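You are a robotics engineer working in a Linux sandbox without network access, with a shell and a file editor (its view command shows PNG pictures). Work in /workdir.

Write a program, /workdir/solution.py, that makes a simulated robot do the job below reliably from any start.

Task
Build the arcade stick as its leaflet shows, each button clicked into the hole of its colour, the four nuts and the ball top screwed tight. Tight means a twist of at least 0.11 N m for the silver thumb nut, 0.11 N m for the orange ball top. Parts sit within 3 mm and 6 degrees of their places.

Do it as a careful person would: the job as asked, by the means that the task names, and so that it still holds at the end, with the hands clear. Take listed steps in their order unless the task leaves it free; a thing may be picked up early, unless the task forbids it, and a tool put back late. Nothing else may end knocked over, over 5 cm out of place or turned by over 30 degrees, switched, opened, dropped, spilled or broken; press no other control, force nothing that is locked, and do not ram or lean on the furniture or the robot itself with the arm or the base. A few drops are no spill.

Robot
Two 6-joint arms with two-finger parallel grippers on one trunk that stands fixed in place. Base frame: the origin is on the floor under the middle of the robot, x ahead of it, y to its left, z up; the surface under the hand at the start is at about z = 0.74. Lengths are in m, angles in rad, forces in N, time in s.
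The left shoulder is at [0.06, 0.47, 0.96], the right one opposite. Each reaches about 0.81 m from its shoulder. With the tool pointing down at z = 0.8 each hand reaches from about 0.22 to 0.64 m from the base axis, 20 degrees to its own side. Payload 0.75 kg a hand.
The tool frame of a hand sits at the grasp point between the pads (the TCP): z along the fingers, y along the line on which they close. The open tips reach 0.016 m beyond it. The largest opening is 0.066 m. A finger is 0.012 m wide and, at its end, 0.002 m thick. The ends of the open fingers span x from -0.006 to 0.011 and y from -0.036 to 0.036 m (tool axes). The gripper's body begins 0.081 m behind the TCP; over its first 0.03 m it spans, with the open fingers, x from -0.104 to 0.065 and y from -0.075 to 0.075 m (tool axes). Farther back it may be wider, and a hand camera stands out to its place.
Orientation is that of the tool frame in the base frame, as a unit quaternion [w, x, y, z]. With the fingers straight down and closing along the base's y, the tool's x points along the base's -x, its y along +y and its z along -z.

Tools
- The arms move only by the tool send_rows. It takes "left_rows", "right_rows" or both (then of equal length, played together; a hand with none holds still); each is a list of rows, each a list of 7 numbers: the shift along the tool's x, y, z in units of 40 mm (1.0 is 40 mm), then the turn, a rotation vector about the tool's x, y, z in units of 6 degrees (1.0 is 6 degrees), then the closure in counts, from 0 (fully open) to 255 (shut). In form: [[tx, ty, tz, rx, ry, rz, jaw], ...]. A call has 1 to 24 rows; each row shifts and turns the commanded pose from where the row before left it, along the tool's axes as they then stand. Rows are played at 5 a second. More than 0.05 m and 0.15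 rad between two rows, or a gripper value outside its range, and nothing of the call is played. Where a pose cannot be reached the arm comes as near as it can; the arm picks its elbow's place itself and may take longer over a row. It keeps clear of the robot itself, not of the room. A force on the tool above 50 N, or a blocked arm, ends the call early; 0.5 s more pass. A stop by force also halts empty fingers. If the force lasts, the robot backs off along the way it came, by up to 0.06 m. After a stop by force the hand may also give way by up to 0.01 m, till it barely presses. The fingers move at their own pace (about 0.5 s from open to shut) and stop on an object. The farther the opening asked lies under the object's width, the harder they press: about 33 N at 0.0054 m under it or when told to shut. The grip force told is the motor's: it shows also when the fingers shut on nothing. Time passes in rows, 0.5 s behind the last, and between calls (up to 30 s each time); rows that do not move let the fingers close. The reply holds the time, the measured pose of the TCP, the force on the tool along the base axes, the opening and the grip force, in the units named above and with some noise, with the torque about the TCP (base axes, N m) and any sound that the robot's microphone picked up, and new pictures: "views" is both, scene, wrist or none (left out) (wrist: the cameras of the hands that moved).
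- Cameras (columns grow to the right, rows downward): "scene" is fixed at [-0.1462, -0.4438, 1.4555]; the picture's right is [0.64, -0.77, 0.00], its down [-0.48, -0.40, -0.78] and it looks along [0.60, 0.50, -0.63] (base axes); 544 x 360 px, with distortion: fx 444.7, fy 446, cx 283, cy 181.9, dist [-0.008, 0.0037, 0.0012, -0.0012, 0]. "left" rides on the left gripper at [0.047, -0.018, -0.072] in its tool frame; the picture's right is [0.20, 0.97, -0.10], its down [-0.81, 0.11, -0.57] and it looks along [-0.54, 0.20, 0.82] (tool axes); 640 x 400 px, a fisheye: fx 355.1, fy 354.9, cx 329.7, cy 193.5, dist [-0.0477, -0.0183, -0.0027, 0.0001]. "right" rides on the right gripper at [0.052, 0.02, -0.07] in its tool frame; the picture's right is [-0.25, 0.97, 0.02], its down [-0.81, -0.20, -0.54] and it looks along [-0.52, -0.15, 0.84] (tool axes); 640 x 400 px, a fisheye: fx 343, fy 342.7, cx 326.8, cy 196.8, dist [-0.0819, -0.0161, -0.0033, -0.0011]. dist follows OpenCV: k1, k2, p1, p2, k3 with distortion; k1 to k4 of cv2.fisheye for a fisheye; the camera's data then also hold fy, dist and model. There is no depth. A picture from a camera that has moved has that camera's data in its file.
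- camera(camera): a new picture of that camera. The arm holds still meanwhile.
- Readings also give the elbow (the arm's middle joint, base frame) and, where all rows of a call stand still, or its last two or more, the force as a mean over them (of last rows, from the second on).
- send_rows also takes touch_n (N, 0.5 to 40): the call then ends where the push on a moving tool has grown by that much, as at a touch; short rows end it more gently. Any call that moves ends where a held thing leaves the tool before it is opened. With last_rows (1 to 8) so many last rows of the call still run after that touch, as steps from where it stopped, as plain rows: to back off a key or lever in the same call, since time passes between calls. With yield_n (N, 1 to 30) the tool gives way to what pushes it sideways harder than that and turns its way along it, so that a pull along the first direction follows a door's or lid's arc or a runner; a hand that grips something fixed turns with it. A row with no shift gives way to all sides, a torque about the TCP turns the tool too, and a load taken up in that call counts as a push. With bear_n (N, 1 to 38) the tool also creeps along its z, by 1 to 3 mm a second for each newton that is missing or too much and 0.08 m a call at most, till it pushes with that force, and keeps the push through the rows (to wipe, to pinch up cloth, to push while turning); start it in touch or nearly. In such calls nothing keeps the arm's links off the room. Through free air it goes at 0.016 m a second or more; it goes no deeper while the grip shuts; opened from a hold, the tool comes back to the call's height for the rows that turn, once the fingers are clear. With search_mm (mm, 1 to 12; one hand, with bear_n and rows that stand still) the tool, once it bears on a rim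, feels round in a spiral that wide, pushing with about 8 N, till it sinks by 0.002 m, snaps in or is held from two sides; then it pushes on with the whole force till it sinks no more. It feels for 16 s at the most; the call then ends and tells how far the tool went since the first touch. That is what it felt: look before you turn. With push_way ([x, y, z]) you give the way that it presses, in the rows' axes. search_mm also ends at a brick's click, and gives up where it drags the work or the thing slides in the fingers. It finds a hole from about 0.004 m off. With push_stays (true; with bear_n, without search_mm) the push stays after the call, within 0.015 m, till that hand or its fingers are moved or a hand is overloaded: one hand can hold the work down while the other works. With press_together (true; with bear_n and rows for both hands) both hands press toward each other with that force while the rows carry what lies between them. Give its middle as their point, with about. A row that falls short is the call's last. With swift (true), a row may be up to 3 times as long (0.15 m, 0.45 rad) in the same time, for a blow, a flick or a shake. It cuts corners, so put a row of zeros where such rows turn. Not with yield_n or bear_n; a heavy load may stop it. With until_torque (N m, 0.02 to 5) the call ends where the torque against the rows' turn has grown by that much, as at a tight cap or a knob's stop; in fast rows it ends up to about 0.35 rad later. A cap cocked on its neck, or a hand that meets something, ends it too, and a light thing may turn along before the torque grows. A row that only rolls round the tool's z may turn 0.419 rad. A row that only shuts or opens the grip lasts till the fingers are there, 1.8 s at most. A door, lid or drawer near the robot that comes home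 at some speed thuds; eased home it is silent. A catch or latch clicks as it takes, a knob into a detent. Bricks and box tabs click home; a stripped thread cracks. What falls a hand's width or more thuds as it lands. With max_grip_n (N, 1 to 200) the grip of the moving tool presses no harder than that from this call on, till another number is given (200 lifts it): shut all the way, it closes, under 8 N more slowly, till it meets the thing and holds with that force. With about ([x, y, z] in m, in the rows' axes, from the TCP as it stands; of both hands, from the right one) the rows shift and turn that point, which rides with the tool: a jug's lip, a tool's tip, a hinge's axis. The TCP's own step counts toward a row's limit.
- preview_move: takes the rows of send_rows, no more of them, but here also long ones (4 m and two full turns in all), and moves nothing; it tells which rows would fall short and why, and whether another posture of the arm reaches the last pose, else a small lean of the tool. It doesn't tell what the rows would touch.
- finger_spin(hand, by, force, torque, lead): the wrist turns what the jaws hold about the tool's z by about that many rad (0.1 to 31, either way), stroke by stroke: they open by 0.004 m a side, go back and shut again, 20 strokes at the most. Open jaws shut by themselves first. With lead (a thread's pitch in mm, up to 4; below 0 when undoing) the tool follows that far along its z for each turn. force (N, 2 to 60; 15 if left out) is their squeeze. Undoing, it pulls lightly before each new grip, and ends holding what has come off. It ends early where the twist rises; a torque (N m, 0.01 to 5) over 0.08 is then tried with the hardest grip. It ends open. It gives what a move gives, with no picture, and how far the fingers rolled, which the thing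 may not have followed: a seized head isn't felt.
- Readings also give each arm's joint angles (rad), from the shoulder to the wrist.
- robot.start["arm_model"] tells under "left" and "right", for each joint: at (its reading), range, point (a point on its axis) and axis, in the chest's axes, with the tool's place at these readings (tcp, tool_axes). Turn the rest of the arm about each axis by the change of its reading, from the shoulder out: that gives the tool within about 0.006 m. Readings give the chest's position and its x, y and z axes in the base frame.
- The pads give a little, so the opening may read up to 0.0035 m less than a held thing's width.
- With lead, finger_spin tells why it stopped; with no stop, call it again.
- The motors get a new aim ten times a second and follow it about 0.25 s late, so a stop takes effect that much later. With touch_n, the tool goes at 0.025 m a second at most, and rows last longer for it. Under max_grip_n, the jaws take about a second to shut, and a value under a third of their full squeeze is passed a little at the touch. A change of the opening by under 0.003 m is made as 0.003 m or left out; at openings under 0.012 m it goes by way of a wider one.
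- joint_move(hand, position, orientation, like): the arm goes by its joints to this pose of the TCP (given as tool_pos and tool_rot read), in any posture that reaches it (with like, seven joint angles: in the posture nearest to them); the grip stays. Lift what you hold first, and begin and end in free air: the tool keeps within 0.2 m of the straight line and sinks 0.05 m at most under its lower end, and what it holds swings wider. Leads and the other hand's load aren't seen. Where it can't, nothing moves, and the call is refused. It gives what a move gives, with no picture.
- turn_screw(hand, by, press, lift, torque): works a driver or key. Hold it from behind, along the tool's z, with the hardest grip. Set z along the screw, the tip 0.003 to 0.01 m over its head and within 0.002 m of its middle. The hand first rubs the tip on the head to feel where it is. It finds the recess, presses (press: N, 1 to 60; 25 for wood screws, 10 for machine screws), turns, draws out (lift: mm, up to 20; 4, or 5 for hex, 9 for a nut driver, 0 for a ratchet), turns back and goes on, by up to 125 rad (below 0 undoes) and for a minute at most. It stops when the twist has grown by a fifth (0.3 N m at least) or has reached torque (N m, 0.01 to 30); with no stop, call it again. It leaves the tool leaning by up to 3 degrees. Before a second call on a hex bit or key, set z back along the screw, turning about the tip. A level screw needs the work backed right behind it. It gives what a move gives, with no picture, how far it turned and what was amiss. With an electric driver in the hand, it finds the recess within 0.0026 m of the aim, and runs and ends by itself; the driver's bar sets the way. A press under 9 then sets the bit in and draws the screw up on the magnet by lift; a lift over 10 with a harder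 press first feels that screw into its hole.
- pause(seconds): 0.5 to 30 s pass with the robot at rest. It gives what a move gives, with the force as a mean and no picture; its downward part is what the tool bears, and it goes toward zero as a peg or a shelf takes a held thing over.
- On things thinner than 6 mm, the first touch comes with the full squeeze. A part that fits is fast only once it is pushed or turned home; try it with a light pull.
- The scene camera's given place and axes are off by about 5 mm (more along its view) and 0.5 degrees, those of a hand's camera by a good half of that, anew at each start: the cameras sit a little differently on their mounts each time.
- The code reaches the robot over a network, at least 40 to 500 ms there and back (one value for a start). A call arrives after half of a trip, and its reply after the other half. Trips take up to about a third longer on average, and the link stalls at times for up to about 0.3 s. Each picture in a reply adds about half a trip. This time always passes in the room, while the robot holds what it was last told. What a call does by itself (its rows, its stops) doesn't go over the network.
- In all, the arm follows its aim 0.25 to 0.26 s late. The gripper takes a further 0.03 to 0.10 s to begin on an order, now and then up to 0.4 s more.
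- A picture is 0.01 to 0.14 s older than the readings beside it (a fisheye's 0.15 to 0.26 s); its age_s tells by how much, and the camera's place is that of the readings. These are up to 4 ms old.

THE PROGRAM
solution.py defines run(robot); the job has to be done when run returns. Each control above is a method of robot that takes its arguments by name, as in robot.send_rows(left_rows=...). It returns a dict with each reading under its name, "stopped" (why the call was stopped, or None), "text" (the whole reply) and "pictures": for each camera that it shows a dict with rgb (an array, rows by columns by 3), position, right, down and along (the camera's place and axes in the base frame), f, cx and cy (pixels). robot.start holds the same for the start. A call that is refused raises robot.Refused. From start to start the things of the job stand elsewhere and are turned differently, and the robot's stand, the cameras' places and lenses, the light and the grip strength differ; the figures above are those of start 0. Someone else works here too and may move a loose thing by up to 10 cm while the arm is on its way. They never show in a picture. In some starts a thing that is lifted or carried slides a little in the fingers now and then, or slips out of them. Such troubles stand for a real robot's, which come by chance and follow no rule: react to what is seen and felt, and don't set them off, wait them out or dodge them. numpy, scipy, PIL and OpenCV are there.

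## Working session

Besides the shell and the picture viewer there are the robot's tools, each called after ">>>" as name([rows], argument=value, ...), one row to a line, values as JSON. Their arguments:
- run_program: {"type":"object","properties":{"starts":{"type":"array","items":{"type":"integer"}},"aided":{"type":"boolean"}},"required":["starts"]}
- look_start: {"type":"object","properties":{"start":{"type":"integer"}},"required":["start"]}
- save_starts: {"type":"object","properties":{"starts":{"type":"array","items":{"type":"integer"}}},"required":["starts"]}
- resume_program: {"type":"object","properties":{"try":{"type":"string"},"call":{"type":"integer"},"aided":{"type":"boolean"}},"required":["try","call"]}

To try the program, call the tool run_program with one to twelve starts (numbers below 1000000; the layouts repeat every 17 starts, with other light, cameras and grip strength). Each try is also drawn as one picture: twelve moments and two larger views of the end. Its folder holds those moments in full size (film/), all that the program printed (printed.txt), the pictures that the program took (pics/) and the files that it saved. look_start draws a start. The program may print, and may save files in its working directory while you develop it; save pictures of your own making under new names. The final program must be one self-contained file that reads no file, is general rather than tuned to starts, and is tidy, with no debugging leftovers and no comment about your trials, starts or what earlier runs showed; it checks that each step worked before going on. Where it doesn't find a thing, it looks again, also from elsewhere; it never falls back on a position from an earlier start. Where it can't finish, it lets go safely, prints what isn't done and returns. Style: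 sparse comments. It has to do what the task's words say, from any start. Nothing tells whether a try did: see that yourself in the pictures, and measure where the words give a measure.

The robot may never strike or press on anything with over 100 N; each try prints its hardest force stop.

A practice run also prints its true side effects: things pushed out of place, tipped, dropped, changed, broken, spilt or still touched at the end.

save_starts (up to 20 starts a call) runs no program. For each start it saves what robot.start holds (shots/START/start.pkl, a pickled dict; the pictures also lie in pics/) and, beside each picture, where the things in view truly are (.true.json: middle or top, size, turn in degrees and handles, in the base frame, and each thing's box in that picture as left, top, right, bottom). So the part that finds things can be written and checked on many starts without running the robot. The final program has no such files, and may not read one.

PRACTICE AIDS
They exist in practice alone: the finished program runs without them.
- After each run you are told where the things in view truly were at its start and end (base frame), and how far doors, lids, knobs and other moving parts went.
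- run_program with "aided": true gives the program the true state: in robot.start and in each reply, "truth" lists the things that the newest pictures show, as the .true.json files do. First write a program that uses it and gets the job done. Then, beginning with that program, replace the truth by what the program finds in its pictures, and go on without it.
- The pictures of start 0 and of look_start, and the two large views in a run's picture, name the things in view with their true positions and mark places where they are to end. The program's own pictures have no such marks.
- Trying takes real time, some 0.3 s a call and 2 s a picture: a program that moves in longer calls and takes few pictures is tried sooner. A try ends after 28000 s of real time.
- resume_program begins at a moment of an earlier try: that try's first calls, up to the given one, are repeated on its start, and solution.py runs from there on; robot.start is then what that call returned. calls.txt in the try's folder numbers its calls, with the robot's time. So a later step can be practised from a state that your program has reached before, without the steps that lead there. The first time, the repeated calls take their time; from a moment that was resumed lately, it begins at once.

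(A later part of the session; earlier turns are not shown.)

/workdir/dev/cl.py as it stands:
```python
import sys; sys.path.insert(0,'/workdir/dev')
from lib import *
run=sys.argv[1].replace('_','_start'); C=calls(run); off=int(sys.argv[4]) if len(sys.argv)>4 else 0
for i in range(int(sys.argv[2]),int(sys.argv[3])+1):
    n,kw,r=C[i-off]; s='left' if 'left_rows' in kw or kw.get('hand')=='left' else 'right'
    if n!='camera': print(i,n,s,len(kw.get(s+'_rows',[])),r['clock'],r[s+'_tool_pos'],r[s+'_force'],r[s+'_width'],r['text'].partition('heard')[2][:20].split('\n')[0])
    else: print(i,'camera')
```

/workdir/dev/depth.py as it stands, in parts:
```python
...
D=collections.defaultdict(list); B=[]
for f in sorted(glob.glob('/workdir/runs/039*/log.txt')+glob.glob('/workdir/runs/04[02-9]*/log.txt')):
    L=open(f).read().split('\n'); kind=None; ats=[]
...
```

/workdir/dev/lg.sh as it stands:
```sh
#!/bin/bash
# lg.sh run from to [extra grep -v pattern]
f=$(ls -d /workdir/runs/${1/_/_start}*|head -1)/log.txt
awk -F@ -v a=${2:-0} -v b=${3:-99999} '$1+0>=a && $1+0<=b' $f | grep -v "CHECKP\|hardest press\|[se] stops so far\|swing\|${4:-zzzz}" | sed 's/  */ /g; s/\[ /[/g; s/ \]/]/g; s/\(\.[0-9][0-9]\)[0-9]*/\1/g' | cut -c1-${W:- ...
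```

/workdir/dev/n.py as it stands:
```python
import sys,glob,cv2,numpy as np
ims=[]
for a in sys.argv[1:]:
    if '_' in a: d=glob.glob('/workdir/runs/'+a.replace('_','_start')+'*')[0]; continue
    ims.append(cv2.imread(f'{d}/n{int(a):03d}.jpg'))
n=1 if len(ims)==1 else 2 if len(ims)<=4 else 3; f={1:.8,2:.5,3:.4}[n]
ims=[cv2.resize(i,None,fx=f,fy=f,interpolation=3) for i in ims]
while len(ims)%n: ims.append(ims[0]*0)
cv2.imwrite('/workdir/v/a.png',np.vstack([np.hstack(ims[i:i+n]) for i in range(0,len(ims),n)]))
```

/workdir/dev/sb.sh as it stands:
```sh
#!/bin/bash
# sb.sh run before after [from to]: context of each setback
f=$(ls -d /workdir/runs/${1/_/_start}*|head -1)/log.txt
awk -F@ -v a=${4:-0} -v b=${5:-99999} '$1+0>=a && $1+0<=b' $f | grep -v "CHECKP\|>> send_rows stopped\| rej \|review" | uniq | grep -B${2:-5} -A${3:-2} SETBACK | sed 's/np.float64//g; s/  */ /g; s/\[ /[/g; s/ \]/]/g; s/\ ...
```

```bash
cd /workdir && cat src/h_arm.py && cat src/e_parts.py
```

```text
WIDEST, PICTURE_AGE, WRIST_DRAG = 0.066, 0.35, 0.1
SAG = vec(0, -18, -8, 0, 0, 0) * 1e-3
FRICTION = vec(5.5, 13, 8, 2.5, 3, 6) * 1e-3
STIFFNESS = vec(43, 265, 227, 10.4, 60, 10.4)


class Trouble(Exception):
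    """A step did not work out and has to be looked at again."""


class Astray(Trouble):
    """Things may not be where they were believed to be."""


# A picture that shows too little can also make a fit break down.
SETBACKS = (Trouble, ValueError, IndexError, cv2.error)


class Arm(Linkage):
    """Moves one arm by true poses, aiming beyond them by what its soft joints are learnt to lag."""

    def __init__(self, robot, side):
        super().__init__(robot.start, side)
        self.robot, self.jaw, self.drags = robot, WIDEST, [WRIST_DRAG]
        self.load = self.hold = self.grasp = self.origin = self.last_view = self.fitted = None
        self.read(robot.start)
        self.lag = np.c_[SAG, FRICTION]
        self.lag_doubt = np.tile(np.diag([4e-3, 1e-3]) ** 2, (6, 1, 1))
        self.aim, self.in_step = self.q + SAG, False

    def read(self, reply):
        self.q, self.opening = self.inverse(self.told_tool(reply)), reply[self.side + "_width"]

    @property
    def tool(self):
        return self.forward(self.q + self.offsets)

    @property
    def holding(self):
        return self.load is not None and self.opening > 3 * MM

    def call(self, control, **arguments):
        try:
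            reply = getattr(self.robot, control)(**arguments)
        except self.robot.Refused as refusal:
            self.lose_step()
            raise Trouble(f"the {self.side} arm refused: {refusal}") from None
        self.read(reply)
        if self.fitted is not None:
            self.fitted.clicked |= any(sound in reply["text"].partition("heard")[2] for sound in ("snap", "click"))
        return reply

    def send(self, rows, **options):
        closure = int(np.clip(round(255 * (1 - self.jaw / WIDEST)), 0, 255))
        return self.call("send_rows", **{self.side + "_rows": [[*map(float, row), closure] for row in rows]}, **options)

    def lose_step(self):
        self.aim, self.in_step = self.q + self.lag[:, 0], False
        self.lag_doubt[:, 0, 0] += 0.01 ** 2

    def check_step(self):
        """Over many rows the robot's own aim drifts from the one reckoned here, which shows as a growing lag."""
        self.in_step &= abs(self.lag[:, 0] - SAG).max() < 0.014

    def jump(self, goal):
        """Goes there by the joints, after which the robot's own aim is known again."""
        aim = self.inverse(goal) - self.offsets + SAG
        pose = self.forward(aim)
        self.call("joint_move", hand=self.side, position=pose.p.tolist(),
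                  orientation=np.roll(Rotation.from_matrix(pose.R).as_quat(), 1).tolist(),
                  like=np.insert(aim * self.signs, 2, 0).tolist())
        self.aim, self.in_step, self.lag[:, 0] = aim, True, SAG

    def course(self, start, goal, pace):
        """Joint angles that take the tool along a straight line while the wrist's joints turn evenly."""
        ends = [self.inverse(pose) for pose in (start, goal)]
        count = int(max(norm(goal.p - start.p), 0.3 * abs(ends[1] - ends[0]).max()) / pace) + 1
        course = np.linspace(*ends, count + 1)[1:]
        for q, point in zip(course, np.linspace(start.p, goal.p, count + 1)[1:-1]):
            for free in (3, 3, 2, 2):
                tool, frames = self.frames(q)
                levers = np.cross(frames[:free, 1], tool.p - frames[:free, 0])
                q[:free] += np.linalg.lstsq(levers.T, point - tool.p, rcond=0.02)[0]
                q[2] = max(q[2], STRAIGHTEST)
        return course - self.offsets

    def rows_to(self, aim, swift):
        aim = np.clip(aim, JOINT_LOW - JOINT_SPARE, JOINT_HIGH + JOINT_SPARE)
        step = self.forward(self.aim).inv @ self.forward(aim)
        count = int(max(norm(step.p) / 0.048, norm(turn_of(step.R)) / (0.43 if swift else 0.145))) + 1
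        poses = [self.forward(q) for q in np.linspace(self.aim, aim, count + 1)]
        self.aim = aim
        steps = [a.inv @ b for a, b in zip(poses, poses[1:])]
        return [np.r_[step.p / 0.04, turn_of(step.R) / (6 * DEG)] for step in steps]

    def give(self, q, force):
        """How far the joints yield when the fingertips push with this force."""
        tool, frames = self.frames(q + self.offsets)
        return (np.cross(tool(FINGERTIP) - frames[:, 0], force) * frames[:, 1]).sum(1) / STIFFNESS

    def play(self, aims, jaw=None, **options):
        """Sends joint aims as rows, after setting the jaw if one is given."""
        rows = [row for aim in aims for row in self.rows_to(aim, "swift" in options)]
        if jaw is not None:
            self.jaw, rows = jaw, [np.zeros(6)] + rows
        for start in range(0, len(rows), 24):
            reply = self.send(rows[start:start + 24], **options)
            if reply["stopped"] or "short" in reply["text"]:
                self.lose_step()
                bumped = reply["stopped"] and "left the tool" not in reply["stopped"]
                raise (Astray if bumped else Trouble)(f"the {self.side} arm: {reply['stopped'] or 'out of reach'}")
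            if self.load is not None and not self.holding:
                raise Trouble(f"the {self.load.name} slipped out of the fingers")
        return reply

    def rub(self, goal, width):
        """While the arm bears down, the wrist alone sweeps the fingertips over a small square about the goal."""
        tool, frames = self.frames(self.q + self.offsets)
        levers = np.cross(frames[3:5, 1], tool(FINGERTIP) - frames[3:5, 0])[:, :2]
        middle, off = self.aim.copy(), goal(FINGERTIP) - tool(FINGERTIP)
        middle[3:5] = self.q[3:5] + self.lag[3:5, 0] + np.linalg.solve(levers.T, off[:2])
        slow = np.r_[-1, np.linspace(-1, 1, 20), -0.3, 0]
        fast = np.r_[0, np.resize([1, 1, -1, -1], 20), 0, 0]
        sweep = np.c_[slow, fast] * (width / norm(levers) + self.lag[3:5, 1])
        return self.play([middle + np.r_[0, 0, 0, turns, 0] for turns in sweep])

    def move(self, *goals, pace=0.04, free=True, push=0.0, **options):
        course = [q for a, b in zip((self.tool,) + goals, goals) for q in self.course(a, b, pace)]
        before, turning, way, aims = self.q, self.q, np.zeros(6), []
        for q in course:
            moved = abs(q - turning) > 6e-4
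            way, turning = np.where(moved, np.sign(q - turning), way), np.where(moved, q, turning)
            aims.append(q + self.lag[:, 0] + way * self.lag[:, 1])
        aims.insert(-1, aims[-1] - 0.5 * way * self.lag[:, 1])
        forces = np.linspace(0, push, int(push / 4 + 1.9))[1:]
        aims += [aims[-1] + self.give(course[-1], -UP * force) for force in forces]
        reply = self.play(aims, **options)
        if free:
            self.learn_lag(course[-1] - self.q, way, abs(course[-1] - before)[:5].max())
        return reply

    def reach(self, goal, tolerance, tries=4):
        """Comes down on the goal until it is met or blocked; always from above, so that the friction repeats."""
        lag = self.lag.copy()
        for attempt in range(tries):
            if norm((self.tool(FINGERTIP) - goal(FINGERTIP)) / (tolerance, tolerance, 1.5 * MM)) < 1:
                break
            self.move(goal + 3 * MM * UP, goal, pace=0.01)
            if (self.tool.p - goal.p)[2] > (4 if attempt else 9) * MM:
                self.lag = lag
                break

    def learn_lag(self, shortfall, way, travel):
        self.lag_doubt[:, 0, 0] += (8e-4 + 0.02 * min(travel, 0.3)) ** 2
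        self.lag_doubt[:, 1, 1] += 1.5e-4 ** 2
        effect = np.c_[np.ones(6), way]
        spread = np.einsum("jab,jb->ja", self.lag_doubt, effect)
        gain = spread / ((spread * effect).sum(1) + (2e-3 + 0.02 * min(travel, 0.1)) ** 2)[:, None] * abs(way)[:, None]
        self.lag += gain * np.clip(shortfall, -0.015, 0.015)[:, None]
        self.lag[:, 1] = np.clip(self.lag[:, 1], 0.4 * FRICTION, 2 * FRICTION)
        self.lag_doubt -= gain[:, :, None] * spread[:, None, :]

    def grip(self, opening, **options):
        self.jaw = opening
        return self.send([np.zeros(6)], **options)

    def gaze(self, R, point, distance, aside=0.0):
        """The tool's pose, turned by R, that shows the point in the free band above the fingertips."""
        return Pose(point - R @ self.mount(distance * unit(vec(aside, -0.41, 1))), R)

    def look(self):
        time.sleep(PICTURE_AGE)
        view = self.view(self.robot.camera(camera=self.side)["pictures"][self.side], self.opening)
        view.mask_fingers()
        self.q, self.last_view = view.joints, view
        return view

    def outlook(self):
        """A view in the tool's frame, to tell what the fingers and the load would hide."""
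        view = copy.copy(self.last_view)
        view.tool, view.pose, view.opening = Pose(), self.mount, max(self.jaw, self.opening)
        view.mask_fingers()
        return view.without([self.hold(solid) for solid in self.load.shape.solids] if self.load else [], 3)


def hand_pose(point, yaw, lean=0.0):
    """Fingers down, the camera looking along yaw, the tips leaning that way by lean."""
    return Pose(point, turn(UP * yaw) @ turn(EY * (np.pi - lean)))


# Sizes in mm at full scale. The case's x runs from the lever to the buttons, its y toward the white button.
RIM, FLOOR, FEET, PLATE, STUD_TOP, MAT = 43, 3, 2, 3, 56.5, 8
SEAT, PINS, PIN_BED = (-72, 0), (36, 0), 8
STUDS = [(x, y) for y in (-65, 65) for x in (-110, 110)]
HOLES = ([(colour, (x, y - row)) for colour, x, y in (("red", -20, 10), ("yellow", 16, 22), ("green", 52, 22),
                                                      ("blue", 88, 18)) for row in (0, 38)] + [("white", (34, 60))])
COLLAR_TOP, SHOULDER, SHAFT_TOP = 38.5, 73, 83
PARTS = {"board": 1, "lever": 1, "ball": 1, "red": 2, "yellow": 2, "green": 2, "blue": 2,
         "washer": 1, "white": 1, "sleeve": 1, "nut": 4}
BUTTONS = ("red", "yellow", "green", "blue", "white")
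SCREWED = ("nut", "ball")
SYMMETRY = {"board": 2, "lever": 4, "panel": 1}
TOPPLED_TILTS = dict(dict.fromkeys(BUTTONS, (84, 180)), nut=(90, 180), sleeve=(90,), lever=(90, 78))
TINTS = {"red": vec(1, -0.6, -0.4), "yellow": vec(0.6, 0.4, -1.4), "green": vec(-0.7, 1, -0.6),
         "blue": vec(-0.5, -0.5, 1), "ball": vec(1, -0.2, -0.8)}
RING_CHANNEL = {"red": EX, "yellow": EX, "green": vec(-0.4, 1, 0), "blue": vec(-0.2, 0, 1), "white": DARKER}


def case_shape(size):
    inside = wall_edges((-122.4, 122.4), (-77.4, 77.4), (FLOOR, RIM), 10, -1)
    lines = [wall_edges((-125, 125), (-80, 80), (0, RIM), 14), inside[inside[:, 0, 2] < RIM / 2]]
    lines += [square_edges((x - 4, x + 4), (-14, 14), PIN_BED, LIGHTER, 3.4) for x in (PINS[0] - 33, PINS[0] + 33)]
    for rib in (vec(26.6, 28.4), vec(-28.4, -26.6)):
        for xs, ys in ((SEAT[0] + rib, (-18, 18)), (SEAT[0] + vec(-18, 18), rib)):
            walls = wall_edges(xs, ys, (FLOOR, 13), 6)
            lines += [walls[walls[:, 0, 2] < 8], square_edges(xs, ys, 13, LIGHTER, 6)]
    return Shape(size, [box((-125, 125), (-80, 80), (0, RIM))], lines, vec(-1.5, 1.5, 0), 90, well=(125, 80, RIM))


def panel_shape(size):
    lines = [straight_edge(a, b, -UP, 24) for a, b in list(sides((-125, 125), (-38, 80), PLATE))[1:]]
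    lines += [straight_edge((125, y - 9.6, PLATE), (-125, y + 9.6, PLATE), EX, 24) for y in (-47.85, -54.45)]
    lines += [round_edge(12, PLATE, vec(-0.3, 0.3, 0.7), SEAT), round_edge(28.1, PLATE, EX, SEAT, 48)]
    lines += [round_edge(3, PLATE, DARKER, stud, 12) for stud in STUDS[2:]]
    for colour, place in HOLES:
        lines.append(round_edge(12 if colour == "white" else 15, PLATE, RING_CHANNEL[colour], place, 20))
        if colour != "white":
            lines.append(round_edge(17.8, PLATE, UP if colour in ("red", "yellow") else EX, place, 20))
    return Shape(size, [box((-125, 125), (-80, 80), (0, PLATE))], lines)


def board_shape(size):
    plugs = ((8, 15), (-15, -8))
    lines = [round_edge(2.5, 1.6, EX, (x, 0), 16) for x in (-33, 33)]
    for ys in plugs:
        lines += [square_edges((-22, 22), ys, 11.5, LIGHTER, 3.4)]
        lines += [straight_edge(a, b, vec(0.6, -1, 0), int(norm(b - a) / 3.4), unit(np.cross(b - a, UP)))
                  for a, b in sides((-22, 22), ys, 1.6)]
    blocks = [box((-22, 22), ys, (1.6, 11.5)) for ys in plugs]
    return Shape(size, [box((-40, 40), (-18, 18), (0, 1.6))] + blocks, lines, OTHER, blinds=blocks)


def lever_shape(size):
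    solids = [box((-26, 26), (-26, 26), (0, 33.5)), lathe((4.5, 33.5), (4.5, SHOULDER)),
              lathe((3, SHOULDER), (3, SHAFT_TOP))]
    lines = [straight_edge(a, b, OTHER, 20, UP) for a, b in sides((-26, 26), (-26, 26), 33.5)]
    shape = Shape(size, solids, lines + [round_edge(9, COLLAR_TOP, LIGHTER, count=12)], OTHER)
    shape.middle = UP * 22 * size
    return shape


def button_shape(size, radius, tint):
    solids = [lathe((radius + 0.15, 20.3), (radius + 0.15, 21.6), (radius - 1.2, 23)),
              lathe((radius - 2.55, 0), (radius - 1.9, 1.3), (radius - 1.9, 20.3)),
              lathe((radius - 4.5, 23), (radius - 4.5, 26), (radius / 3, 28))]
    return Shape(size, solids, outline=OTHER, tint=tint)


def tube_shape(size, radius, height, bore, contrast):
    lines = [round_edge(bore, z, contrast, count=20, facing=facing) for z, facing in ((height, UP), (0, -UP))]
    return Shape(size, [lathe((radius, 0), (radius, height))], lines, contrast)


def nut_shape(size):
    lines = [round_edge(2.6, 14, DARKER, count=20), round_edge(2.6, 0, DARKER, count=20, facing=-UP),
             round_edge(9.35, 14, OTHER, count=40), round_edge(6.5, 0, OTHER, count=28, facing=-UP)]
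    return Shape(size, [lathe((9.35, 5), (9.35, 14)), lathe((6.5, 0), (6.5, 5))], lines, OTHER)


def part_shapes(scale):
    size = scale * MM
    sphere = lathe(*[(17.1 * np.sin(a), 17 - 17.1 * np.cos(a)) for a in np.linspace(0.1, 3.1, 20)])
    shapes = {colour: button_shape(size, 13.5 if colour == "white" else 16.5, TINTS.get(colour)) for colour, _ in HOLES}
    return dict(shapes, case=case_shape(size), panel=panel_shape(size), board=board_shape(size), nut=nut_shape(size),
                lever=lever_shape(size), ball=Shape(size, [sphere], outline=OTHER, tint=TINTS["ball"]),
                sleeve=tube_shape(size, 6.5, 32, 5, DARKER), washer=tube_shape(size, 18, 2, 7.5, OTHER))


class Thing:
    seat, just_placed, twists, presses, clicked = None, False, (), 0, False

    def __init__(self, kind, pose, shapes):
        self.kind, self.pose, self.shapes = kind, pose, shapes
        self.name = kind + " button" * (kind in BUTTONS)

    @property
    def shape(self):
        return self.shapes[self.kind]

    @property
    def solids(self):
        return [self.pose(solid) for solid in self.shape.solids]

    @property
    def middle(self):
        return self.pose(self.shape.middle)

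    @property
    def foot(self):
        return self.middle * FLAT + UP * np.vstack(self.solids)[:, 2].min()

    @property
    def toppled(self):
        return self.pose.tilt > 0.5

    @property
    def squared(self):
        """The pose stood plumb or, for a part on its side, rolled until its y is level."""
        if np.sin(self.pose.tilt) < 0.5:
            plumb, pivot = (-UP, 0.7) if self.toppled else (UP, 1.5)
            return self.pose.turned(turn_onto(self.pose.axis, plumb), self.pose(pivot * self.shape.middle))
        across, level = self.pose.R[:, 1], unit(np.cross(UP, self.pose.axis))
        return self.pose.turned(turn_onto(across, level if level @ across > 0 else -level))
```

```bash
cd /workdir && export OMP_NUM_THREADS=1 && python3 dev/cl.py 045_183 88 97; python3 dev/cl.py 045_183 350 358;  python3 dev/cl.py 045_183 410 445; python3 dev/n.py 045_183 13 14 18 19
```

```text
88 send_rows left 8 193.5 [0.513, 0.299, 0.8407] [2.7, -0.6, 2.5] 0.059 
89 camera
90 send_rows left 11 196.9 [0.5618, 0.2507, 0.7752] [-7.9, 2.0, 2.1] 0.059 
91 send_rows left 3 198.2 [0.5609, 0.2501, 0.7691] [-15.6, 3.6, 2.7] 0.059 
92 send_rows left 3 199.4 [0.5602, 0.2513, 0.7669] [4.1, -0.9, 0.1] 0.059 
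93 send_rows left 3 200.7 [0.5601, 0.2507, 0.7671] [5.5, -1.7, -2.1] 0.059 
94 send_rows left 3 201.9 [0.5618, 0.2503, 0.7746] [-16.5, 4.1, 2.0] 0.059 
95 send_rows left 1 203.7 [0.5631, 0.2508, 0.7797] [5.4, -1.3, 0.6] 0.0 
96 send_rows left 5 205.3 [0.563, 0.25, 0.8174] [0.6, -0.5, -4.2] 0.0 
97 send_rows left 24 210.8 [0.403, 0.3999, 0.9809] [9.1, -1.2, 0.6] 0.0 
350 send_rows left 8 708.9 [0.57, 0.2298, 0.773] [-12.9, 2.5, 4.5] 0.0554 
351 send_rows left 3 710.1 [0.5737, 0.2317, 0.7717] [-13.8, 1.8, 6.5] 0.0556 
352 send_rows left 3 711.4 [0.5726, 0.2319, 0.7712] [-13.7, 2.9, 6.3] 0.0556 
353 send_rows left 3 712.6 [0.5733, 0.2316, 0.7715] [0.9, 0.7, 4.3] 0.0556 
354 send_rows left 3 713.9 [0.5728, 0.2314, 0.7711] [-7.7, 1.8, 7.2] 0.0558 
355 send_rows left 1 715.4 [0.573, 0.2288, 0.7733] [-3.4, 3.2, 9.9] 0.0416 
356 send_rows left 3 717.1 [0.5673, 0.2325, 0.7778] [10.8, -1.4, -6.9] 0.0391 
357 send_rows left 3 719.0 [0.5673, 0.2322, 0.7971] [1.3, -1.3, -0.2] 0.0 
358 send_rows left 5 720.6 [0.5674, 0.2321, 0.8224] [14.3, -2.3, -4.9] 0.0 
410 send_rows left 12 822.2 [0.5645, 0.2455, 0.7781] [-8.5, 3.0, 3.8] 0.059 
411 send_rows left 3 823.5 [0.5654, 0.249, 0.768] [-13.7, 2.2, 2.1] 0.059 
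412 send_rows left 3 824.7 [0.5644, 0.2478, 0.7664] [11.7, -3.2, -1.0] 0.059 
413 send_rows left 3 826.1 [0.5652, 0.2483, 0.7725] [-12.1, 3.8, 2.5] 0.059 
414 send_rows left 3 827.4 [0.5674, 0.2478, 0.7731] [1.1, 0.0, 1.6] 0.059 
415 send_rows left 1 828.9 [0.5672, 0.2479, 0.773] [1.0, 1.7, 6.7] 0.0464 
416 send_rows left 3 830.5 [0.5627, 0.2476, 0.7851] [-14.7, 3.2, 1.8] 0.0 
417 send_rows left 5 832.1 [0.5618, 0.2475, 0.8128] [-1.3, 1.6, -4.0] 0.0 
418 send_rows left 2 833.4 [0.5622, 0.2475, 0.8185] [-3.5, 1.6, -2.7] 0.023 
419 joint_move left 0 834.2 [0.5605, 0.2482, 0.8131] [-4.0, 1.7, -0.8] 0.023 
420 send_rows left 24 839.7 [0.5683, 0.2821, 0.8141] [15.1, -2.5, -3.8] 0.023 
421 send_rows left 24 845.2 [0.5759, 0.317, 0.8148] [11.9, 0.6, -5.7] 0.023 
422 send_rows left 4 846.6 [0.5767, 0.319, 0.8143] [3.4, -1.9, -3.4] 0.023 
423 camera
424 send_rows left 8 849.5 [0.5842, 0.2607, 0.7746] [-10.9, 1.4, 4.3] 0.023 
425 send_rows left 3 850.7 [0.5868, 0.2652, 0.7681] [-9.5, -0.1, 6.3] 0.023 
426 send_rows left 3 851.9 [0.5851, 0.2656, 0.7676] [-10.8, 1.7, 6.1] 0.023 
427 send_rows left 3 853.2 [0.5853, 0.2657, 0.7675] [-4.4, 3.3, 5.5] 0.0232 
428 send_rows left 3 854.4 [0.5853, 0.2657, 0.7675] [-5.2, 1.2, 7.4] 0.0232 
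429 send_rows left 1 855.5 [0.5862, 0.2637, 0.7694] [-7.1, 3.2, 10.4] 0.0095 
430 send_rows left 3 857.0 [0.5823, 0.2666, 0.7761] [-2.1, -0.2, 0.4] 0.0 
431 send_rows left 5 858.6 [0.5819, 0.2662, 0.8022] [12.4, -1.1, -4.9] 0.0 
432 send_rows left 2 860.2 [0.581, 0.2664, 0.8392] [-1.8, 0.1, -3.5] 0.0589 
433 joint_move left 0 861.0 [0.5818, 0.2673, 0.8383] [3.4, 0.1, -1.0] 0.0589 
434 send_rows left 24 866.5 [0.5403, 0.2669, 0.8365] [12.5, -2.8, -3.4] 0.0589 
435 send_rows left 24 871.9 [0.4998, 0.2681, 0.8382] [11.1, -3.5, -3.1] 0.0589 
436 send_rows left 6 873.8 [0.4952, 0.2687, 0.8391] [8.9, -3.4, -3.9] 0.0589 
437 camera
438 send_rows left 13 877.7 [0.5682, 0.2489, 0.7758] [-18.1, 2.9, 2.9] 0.0589 
439 send_rows left 3 878.9 [0.5664, 0.2452, 0.7694] [-15.3, 4.0, 2.8] 0.0589 
440 send_rows left 3 880.1 [0.5666, 0.2463, 0.7696] [-4.0, 0.1, 1.7] 0.0589 
441 send_rows left 1 881.7 [0.5666, 0.247, 0.7696] [-17.6, 4.1, 3.4] 0.047 
442 send_rows left 3 882.9 [0.5628, 0.2499, 0.7764] [20.6, -5.0, -8.3] 0.0468 
443 send_rows left 3 884.1 [0.566, 0.2489, 0.7979] [20.6, -4.2, -8.1] 0.0468 
444 camera
445 send_rows left 24 890.3 [0.5248, -0.019, 0.8453] [-1.4, 2.7, 0.6] 0.0468 
```

View /workdir/v/a.png

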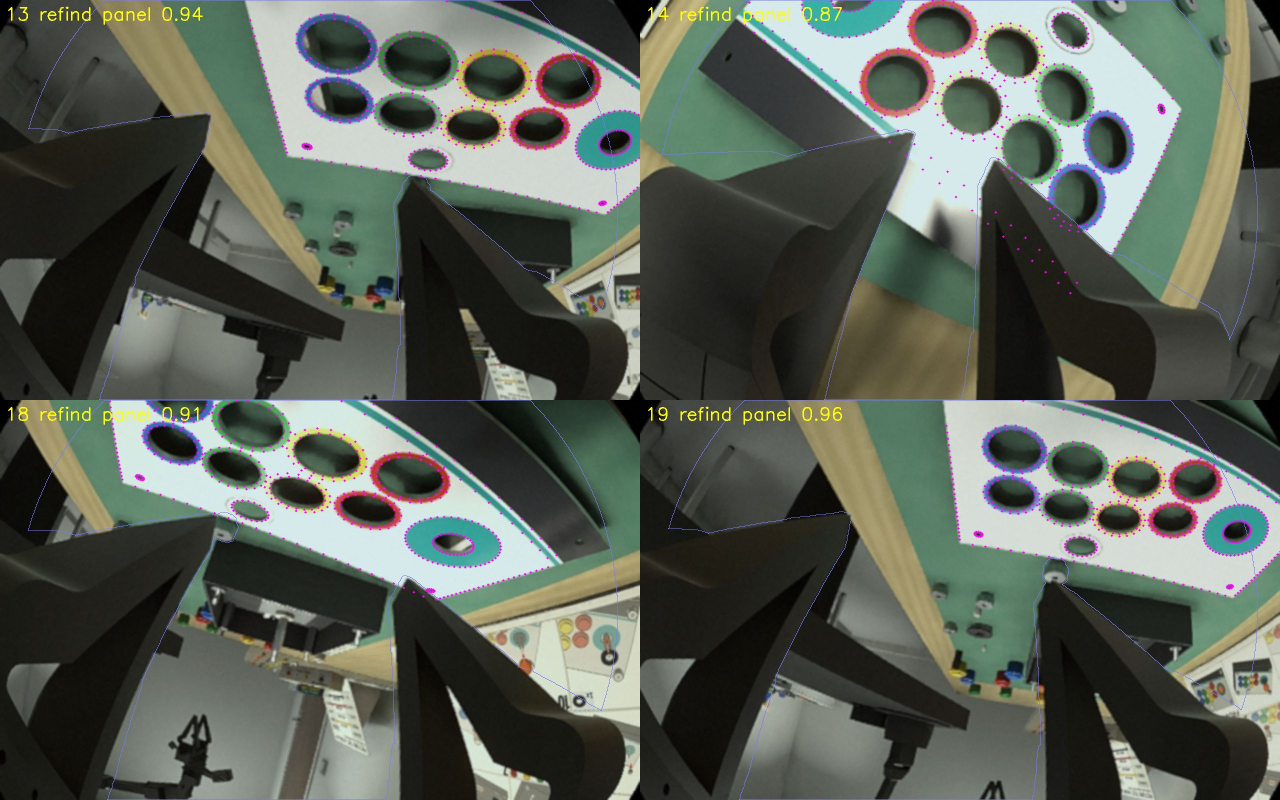

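```bash
cd /workdir && grep -H "LEG panel\|gripped panel" runs/04[0-5]*/log.txt | sed 's/runs\///; s/\/log.txt//; s/  */ /g' | cut -c1-110 | grep -v start183 | paste - - | sed 's/\t[^ ]*//' | cut -c1-150
```

```text
040_start127:86@192 LEG panel left 8 True [464.31 300.63 763.71] [479.72 32.26 793.82] 1.337 gripped panel 15.5 15.863 [-0.74 -0.52 -0.53]
040_start129:102@236 LEG panel left 0 True [396.56 359.87 758.43] [455.63 118.29 788.67] 0.982 gripped panel 31.9 31.95 [0.2 0.17 0.76]
040_start131:160@325 LEG panel left 0 True [472.94 400.38 749.83] [484.8 142.66 780.67] 0.851 gripped panel 15.3 15.377 [0.1 1.05 2.32]
040_start134:86@164 LEG panel left 16 True [524.53 258.44 758.17] [513.24 10.88 787.67] 2.068 gripped panel 15.6 15.228 [-0.35 -0.35 0.4 ]
040_start139:106@220 LEG panel left 0 True [522.33 375.25 749.79] [521.74 129.73 779.06] 1.043 gripped panel 30.9 30.856 [-0.25 -1.6 0.45]
040_start142:101@220 LEG panel left 16 True [515.49 298.93 767.27] [516.6 41.98 796.11] 1.568 gripped panel 16.1 15.524 [ 0.33 -0.3 0.7 ]
042_start153:104@245 LEG panel left 8 True [507.78 344.05 764.7 ] [519.03 78.82 794.93] 1.223 gripped panel 15.7 15.753 [-0.59 0.29 -0.21]
042_start154:101@216 LEG panel left 32 True [567.61 236.31 757.23] [541.69 -12.47 786.74] 3.103 gripped panel 17.0 15.335 [-0.61 0.2 1.34]
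042_start154:176@367 LEG panel left 32 True [567.53 236.38 757.23] [541.12 -12.11 786.68] 3.101 gripped panel 17.0 15.335 [-0.88 -0.52 -0.56]
042_start155:126@270 LEG panel left 0 True [429.99 423.92 753.33] [463.28 174.89 782.57] 0.921 gripped panel 15.5 15.213 [-0.4 0.3 1.1]
042_start156:151@322 LEG panel left 0 True [522.18 375.45 750.49] [522.13 129.69 779.33] 1.051 gripped panel 31.3 30.858 [-0.26 0. 0.58]
042_start158:143@317 LEG panel left 0 True [525.68 378.46 758.92] [501.3 117.67 790.87] 1.002 gripped panel 32.8 33.093 [ 0.07 -0.22 0.68]
042_start162:131@294 LEG panel left 16 True [585.08 345.69 756.15] [556.03 93.56 785.52] 1.581 gripped panel 15.5 15.254 [1.34 1.9 1.04]
042_start164:103@267 LEG panel left 0 True [398.62 509.09 757.04] [458.3 268.73 785.33] 0.977 gripped panel 14.8 14.702 [0.62 0.78 1.08]
042_start166:85@219 LEG panel left 32 True [575.87 240.08 759.52] [540.3 -9.79 787.75] 5.782 gripped panel 47.0 44.87 [0.27 0.4 0. ]
042_start167:121@299 LEG panel left 0 True [523.54 345.12 752.45] [492.62 95.56 782.19] 1.006 gripped panel 31.3 31.541 [-0.65 0.78 -0.31]
042_start169:217@482 LEG panel left 0 True [481.91 408.23 756.81] [523.59 153. 787.04] 0.962 gripped panel 32.4 32.679 [ 0.58 0.19 -0.35]
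043_start154:110@234 LEG panel left 32 True [567.52 236.21 756.99] [540.12 -13.79 786.33] 3.102 gripped panel 17.4 15.336 [-0.94 -2. 0.37]
043_start158:86@187 LEG panel left 0 True [525.49 378.45 759.23] [501.21 117.53 790.94] 1.002 gripped panel 32.8 33.086 [ 0.42 -0.34 0.53]
043_start162:128@284 LEG panel left 16 True [585.14 345.79 755.7 ] [556.17 93.62 785.12] 1.58 gripped panel 15.5 15.259 [1.33 2.78 1.91]
043_start167:119@289 LEG panel left 0 True [523.46 345.04 752.55] [492.25 95.48 782.28] 1.003 gripped panel 31.6 31.555 [-0.2 -0.57 -0.19]
044_start154:142@330 LEG panel left 32 True [567.63 236.13 757.24] [541.02 -13.12 786.27] 3.111 gripped panel 17.0 15.334 [-0.98 -1.93 0.53]
044_start158:88@190 LEG panel left 0 True [525.75 378.38 758.78] [501.36 117.54 790.69] 1.003 gripped panel 32.8 33.094 [ 0.87 -0.16 0.63]
044_start170:166@393 LEG panel left 8 True [507.98 344.19 763.76] [518.98 78.62 794.13] 1.222 gripped panel 15.6 15.787 [-0.87 1.03 -0.01]
044_start171:98@201 LEG panel left 32 True [567.92 235.9 757.5 ] [541.17 -12.22 787.13] 3.102 gripped panel 17.1 15.336 [-0.97 -0.17 -0.38]
044_start172:124@254 LEG panel left 0 True [430.1 423.56 753.88] [462.72 174.3 783.45] 0.921 gripped panel 15.1 15.207 [ 0.01 -0.07 0.41]
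044_start173:101@216 LEG panel left 0 True [522.15 375.29 749.83] [521.44 130.21 778.93] 1.036 gripped panel 30.8 30.841 [-0.81 0.04 -0.86]
045_start174:107@236 LEG panel left 0 True [520.46 336.95 756.69] [488.92 98.26 785.76] 0.966 gripped panel 30.9 30.835 [-0.65 -0.45 -0.12]
045_start175:88@194 LEG panel left 0 True [525.67 378.13 759. ] [501.51 116.83 790.83] 1.008 gripped panel 32.9 33.126 [ 0.53 0.39 -0.99]
045_start176:101@234 LEG panel left 16 True [515.59 299.01 766.62] [516.37 41.61 795.8 ] 1.568 gripped panel 15.9 15.522 [ 0.39 -0.12 1.38]
045_start177:105@223 LEG panel left 0 True [414.11 325.77 770.98] [453.27 71.17 802.06] 1.017 gripped panel 32.8 32.661 [ 0.79 -0.73 0.35]
045_start178:84@205 LEG panel left 8 True [464.18 300.46 764.12] [479.6 31.85 794.44] 1.34 gripped panel 15.8 15.872 [-0.24 2.52 0.22]
045_start179:130@296 LEG panel left 16 True [584.9 345.81 757.48] [553.97 94.99 786.76] 1.571 gripped panel 15.6 15.226 [-1.4 -0.33 -0.26]
045_start180:104@241 LEG panel left 0 True [396.4 360.12 758.35] [455.79 118.74 788.38] 0.986 gripped panel 32.0 31.942 [0.05 0.19 0.19]
045_start181:101@228 LEG panel left 0 True [398.75 509.09 756.1 ] [458.39 268.74 784.38] 0.977 gripped panel 15.2 14.714 [-0.85 1.07 1.01]
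045_start182:164@342 LEG panel left 0 True [472.78 399.6 750.55] [483.96 142.03 781.36] 0.851 gripped panel 15.4 15.38 [-0.2 0.45 0.68]
045_start184:121@270 LEG panel left 0 True [523.59 345.42 751.69] [492.55 95.66 781.36] 1.001 gripped panel 31.5 31.57 [-0.16 -0.56 0.36]
045_start185:100@220 LEG panel left 16 True [524.85 258.26 757.74] [510.49 7.75 786.89] 2.075 gripped panel 15.4 15.24 [ 0.39 -0.09 0.49]
```

```bash
cd /workdir && for s in 185 181 182; do echo == $s; W=130 dev/sb.sh 045_$s 7 2; done
```

```text
== 185
535@1061 swing 37.69 3.0 [0.47 -0.25 0.29] 33.4 0.33 [-0.65 -0.32] 16.4
536@1062 swing 37.69 3.07 [0.57 -0.26 0.38] 33.2 0.33 [-0.65 -0.32] 16.4
537@1063 swing 37.69 3.14 [0.52 -0.24 0.38] 32.7 0.37 [-0.65 -0.32] 16.4
540@1067 #40 work panel 0.89/0.33 [0. 0.69 -0.05] [-0. -0.1 0.3]
540@1067 LEG red right 32 True [621.78 -229.79 745.04] [518.5 27.18 781.82] 3.04
543@1076 #41 refind red 0.80/1.00 [0.39 -1.18 -0.42] [-0.2 0. -1.8] 0.80
548@1083 gripped red 0.0 31.61 [-0.18 0.26 1.21]
548@1083 SETBACK the fingers missed the red button
594@1165 fallen? red []
594@1165 looked around [('red', [624, -177, 745.0], 1), ('red', [394, -186, 746.0], 1)] 20
--
798@1542 gripped sleeve 11.5 12.45 [-0.14 -1.25 0.09]
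799@1543 rose [0.06 -0.13 17.85]
801@1544 swung 0.64 0.39 [9.92 59.64 -1.1]
801@1544 #79 hold sleeve 0.64/0.44 [11.54 -3.5 10.03] [9.9 59.6 -1.1] 0.39 0.26
803@1550 swung 0.51 0.16 [-46.63 38.26 0.85]
803@1550 #80 hold sleeve 0.16/0.49 [0.87 2.7 -1.79] [-1.9 0.4 11.4] 0.0 0.16
803@1550 #81 work panel 0.88/0.24 [-0.04 -0.37 -0.44] [-0. -0. -0.]
803@1550 SETBACK the right arm cannot bend that way
809@1565 LEG sleeve right -56 True [276.84 -19.21 741.9] [515.24 77.19 805.14] 4.88
811@1567 #82 refind sleeve 0.64/1.00 [-9.23 3.2 0.35] [-0.7 -3.9 -0.5] 0.64
--
838@1617 at [0.1 1.01 14.45] 0
839@1618 at [0.28 0.98 4.28] 0
840@1620 at [-0.38 1.07 -0.05] 0
841@1625 at [2.97 -1.64 -6.21] 0
842@1626 at [1.88 -0.83 -19.06] 0
847@1641 #88 work panel 0.86/0.30 [1.19 0.66 0.28] [0.1 0.1 -0.1]
847@1641 sleeved 0.0 [95.75 112.17 107.9]
847@1641 SETBACK the sleeve does not sit in its place
893@1724 sleeved 0.0 [110.26 125.1 120.18]
893@1724 fallen? sleeve [((0.82), [532, 85, 791.0], 1)]
== 181
677@1410 #92 hold sleeve 0.57/0.51 [-14.57 -13.62 4.99] [-1. 1.2 2.3] 0.22 0.57
680@1418 swung 0.33 0.0 [-21.6 2.69 3.65]
680@1418 #93 hold sleeve 0.00/0.00 [0. 0. 0.] [0. 0. 0.] 0.0 0.0
680@1418 #94 work panel 0.82/0.20 [0.73 0.83 0.32] [-0.1 0.1 -0.1]
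683@1423 at [-0.87 -4.15 20.65] 0
684@1425 at [-1.58 -7.96 16.53] 0
685@1427 at [-4.09 -11.98 -1.06] 0
685@1427 SETBACK the sleeve did not get over its place
691@1440 LEG sleeve left -46 True [399.28 111.38 749.22] [449.25 334.61 801.66] 4.42
693@1443 #95 refind sleeve 0.75/1.00 [14.85 14.38 0.73] [0.9 0.9 0.2] 0.74
== 182
54@108 rose [-1.3 0.38 18.38]
56@109 #2 hold board 0.79/0.79 [1.02 1.05 0.09] [0. 0. 0.3] 0.79 0.80
59@118 #3 hold board 0.77/0.79 [-0.06 0.04 -0.06] [-0. -0. 0.] 0.76 0.77
59@118 bare 1.0 0.43
63@126 LEG board left 16 True [338.14 -105.02 737.4] [482.21 106.91 747.06] 1.59
68@139 #4 refind board 0.87/0.90 [-4.1 -1.42 2.34] [-0.4 -0.1 -1.] 0.86
74@147 gripped board 33.4 29.00 [2.26 -0.23 3.42]
74@147 SETBACK the fingers missed the board
121@231 fallen? board []
121@231 looked around [('board', [336, -108, 741.0], 1)] 20
```

```bash
cd /workdir && for s in 174 175 178 180 184; do echo == $s; W=110 dev/sb.sh 045_$s 4 1; done
```

```text
== 174
397@851 >> send_rows heard: snap
397@851 pressed 32 [0.34 -0.38 0.12] [1.8, -0.5, 28.7] 8
398@853 LEG red left 24 True [388.02 -116.37 744.29] [463.33 124.47 780.4] 3.03
400@856 #44 refind red 0.89/1.00 [1.55 -1.76 0.24] [0.2 -0.2 -0.3] 0.88
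405@864 SETBACK the fingers did not get down to the red button
451@949 fallen? red []
== 175
107@230 at [-0.37 -0.47 -13.24] 0
110@236 #16 inspect panel 0.87/0.85 [-0.06 -0.06 0.39] [-0. -0.1 -0.]
110@236 LEG nut left 32 True [373.91 169.61 746.03] [543.37 -3.98 798.73] 2.8
112@243 #17 refind nut 0.55/1.00 [-0.01 -0.43 -0.12] [0.1 -0.1 5.4] 0.55
115@248 SETBACK the fingers did not get down to the nut
161@332 fallen? nut []
--
396@814 swing 38.04 2.91 [1.07 0.1 0.62] 32.2 0.35 [0.87 0.42] 17.3
399@819 #27 work panel 0.82/0.36 [-0.79 -0.32 0.76] [-0.1 0. -0.1]
399@819 LEG nut left 8 True [381.59 253.37 745.75] [415.96 22.15 798.91] 0.71
401@824 #28 refind nut 0.37/1.00 [0.53 0.02 0.07] [-0. 0.1 1.8] 0.36
401@824 SETBACK the nut is not where it was
447@906 fallen? nut []
== 178
635@1422 at [-3.12 -2.63 5.19] 13
638@1427 at [0.29 1.07 2.89] 13
639@1429 at [1.81 2.75 0.11] 13
640@1434 at [2.18 0.13 2.6] 13
641@1436 SETBACK the green button did not go in
647@1447 LEG green right 8 True [423.47 -122.11 750.22] [458.4 -19.05 789.23] 1.29
== 180
450@958 at [-1.65 1.24 -2.44] 0
453@962 at [0.31 0.12 2.82] 0
454@963 at [2.28 -1.39 2.73] 0
455@969 at [3.97 -3.78 0.97] 0
456@970 SETBACK the nut did not go in
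461@979 LEG nut left -12 True [263.38 220.68 744.38] [380.98 215.38 796.11] 2.29
--
557@1170 >> send_rows heard: snap
557@1170 pressed 24 [0.42 0.33 0.28] [4.2, -3, 27.5] 0
558@1172 LEG red right 0 False [347.4 -217.83 746.32] [301. 29. 744.97] 3.89
561@1181 #52 refind red 0.00/0.00 [-6.42 -8.03 0.] [0. 0. 0.] 0.0
561@1181 SETBACK the red button is not where it was
607@1272 fallen? red []
== 184
282@610 swing 44.50 0.35 [-0.09 -0.08 0.22] 33.2 0.36 [-2.55 -2.77] 17.1
285@614 #27 work panel 0.90/0.58 [0.44 0.67 0.25] [-0.1 -0.1 -0.5]
285@614 LEG nut left 8 True [394.76 258.25 738.32] [577.4 179.7 788.73] 0.90
288@625 #28 refind nut 0.00/0.00 [8.4 -8.4 0.] [0. 0. 0.] 0.0
288@625 SETBACK the nut is not where it was
334@718 fallen? nut []
--
604@1296 at [-2.56 0.12 0.02] 0
606@1299 at [1.47 -0.71 4.12] 0
607@1301 at [2.52 -1.41 3.91] 0
608@1306 at [2.25 -1.81 3.8] 0
609@1308 SETBACK the nut did not go in
614@1319 LEG nut left 0 True [346.6 352.52 738.54] [457.92 214.08 788.57] 0.56
```

```bash
cd /workdir && export OMP_NUM_THREADS=1 && W=130 dev/lg.sh 045_185 790 900 ; python3 dev/n.py 045_185 78 79 80 82
```

```text
790@1527 >> send_rows heard: snap
790@1527 pressed 24 [0.63 -0.86 0.67] [13.0, 9.6, 23.6] 24
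791@1529 LEG sleeve right -56 True [278.2 -20.05 742.55] [515.24 77.57 805.63] 5.21
795@1537 #78 refind sleeve 0.64/1.00 [-1.34 0.41 0.18] [-10.5 -1.6 -0.9] 0.63
798@1542 gripped sleeve 11.5 12.45 [-0.14 -1.25 0.09]
799@1543 rose [0.06 -0.13 17.85]
801@1544 swung 0.64 0.39 [9.92 59.64 -1.1]
801@1544 #79 hold sleeve 0.64/0.44 [11.54 -3.5 10.03] [9.9 59.6 -1.1] 0.39 0.26
803@1550 swung 0.51 0.16 [-46.63 38.26 0.85]
803@1550 #80 hold sleeve 0.16/0.49 [0.87 2.7 -1.79] [-1.9 0.4 11.4] 0.0 0.16
803@1550 #81 work panel 0.88/0.24 [-0.04 -0.37 -0.44] [-0. -0. -0.]
803@1550 SETBACK the right arm cannot bend that way
809@1565 LEG sleeve right -56 True [276.84 -19.21 741.9] [515.24 77.19 805.14] 4.88
811@1567 #82 refind sleeve 0.64/1.00 [-9.23 3.2 0.35] [-0.7 -3.9 -0.5] 0.64
814@1572 gripped sleeve 11.5 12.45 [-0.1 -0.13 -0.45]
815@1573 rose [-1.23 -0.44 17.94]
817@1574 swung 0.38 0.32 [-2.56 4.56 -1.57]
817@1574 #83 hold sleeve 0.32/0.58 [0.32 0.34 -0.09] [0. 0. -1.9] 0.32 0.35
819@1580 #84 hold sleeve 0.48/0.59 [-3.21 -2.85 8.12] [-1.7 3.8 1.] 0.28 0.48
819@1580 #85 work panel 0.73/0.34 [-0.84 0.32 -0.04] [-0. 0. 0.]
822@1586 at [1.14 1.24 18.84] 0
824@1588 at [0.86 1.53 10.3] 0
825@1590 at [1.07 3.16 9.33] 0
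826@1595 at [1.65 2.41 9.54] 0
829@1599 at [-0.92 0.72 11.91] 0
831@1602 at [1.01 1.59 9.91] 0
832@1603 at [1.25 2.52 9.55] 0
833@1609 at [1.9 0.71 9.84] 0
836@1612 swung 0.35 0.23 [3.79 -11.67 0.18]
836@1612 #86 hold sleeve 0.24/0.58 [-0.03 -1.14 -0.34] [-0. -0. 0.1] 0.23 0.19
836@1612 #87 work panel 0.76/0.33 [-0.33 -0.51 -0.29] [0. 0. 0.1]
838@1617 at [0.1 1.01 14.45] 0
839@1618 at [0.28 0.98 4.28] 0
840@1620 at [-0.38 1.07 -0.05] 0
841@1625 at [2.97 -1.64 -6.21] 0
842@1626 at [1.88 -0.83 -19.06] 0
842@1626 at [1.88 -0.83 -19.06] 0
847@1641 #88 work panel 0.86/0.30 [1.19 0.66 0.28] [0.1 0.1 -0.1]
847@1641 sleeved 0.0 [95.75 112.17 107.9]
847@1641 SETBACK the sleeve does not sit in its place
893@1724 review panel 0.42 0.81 [-0.21 -0.23 0.24]
893@1724 sleeved 0.0 [110.26 125.1 120.18]
893@1724 fallen? sleeve [(np.float64(0.82), [532.0, 85.0, 791.0], 1)]
893@1724 looked around [('sleeve', [532.0, 85.0, 791.0], 1)] 20
893@1724 LEG sleeve left 16 True [531.96 85.15 790.5] [514.99 77.45 805.36] 1.51
895@1734 #89 refind sleeve 0.64/1.00 [-0.7 -0.1 0.23] [-0.1 -0.1 -3.3] 0.63
```

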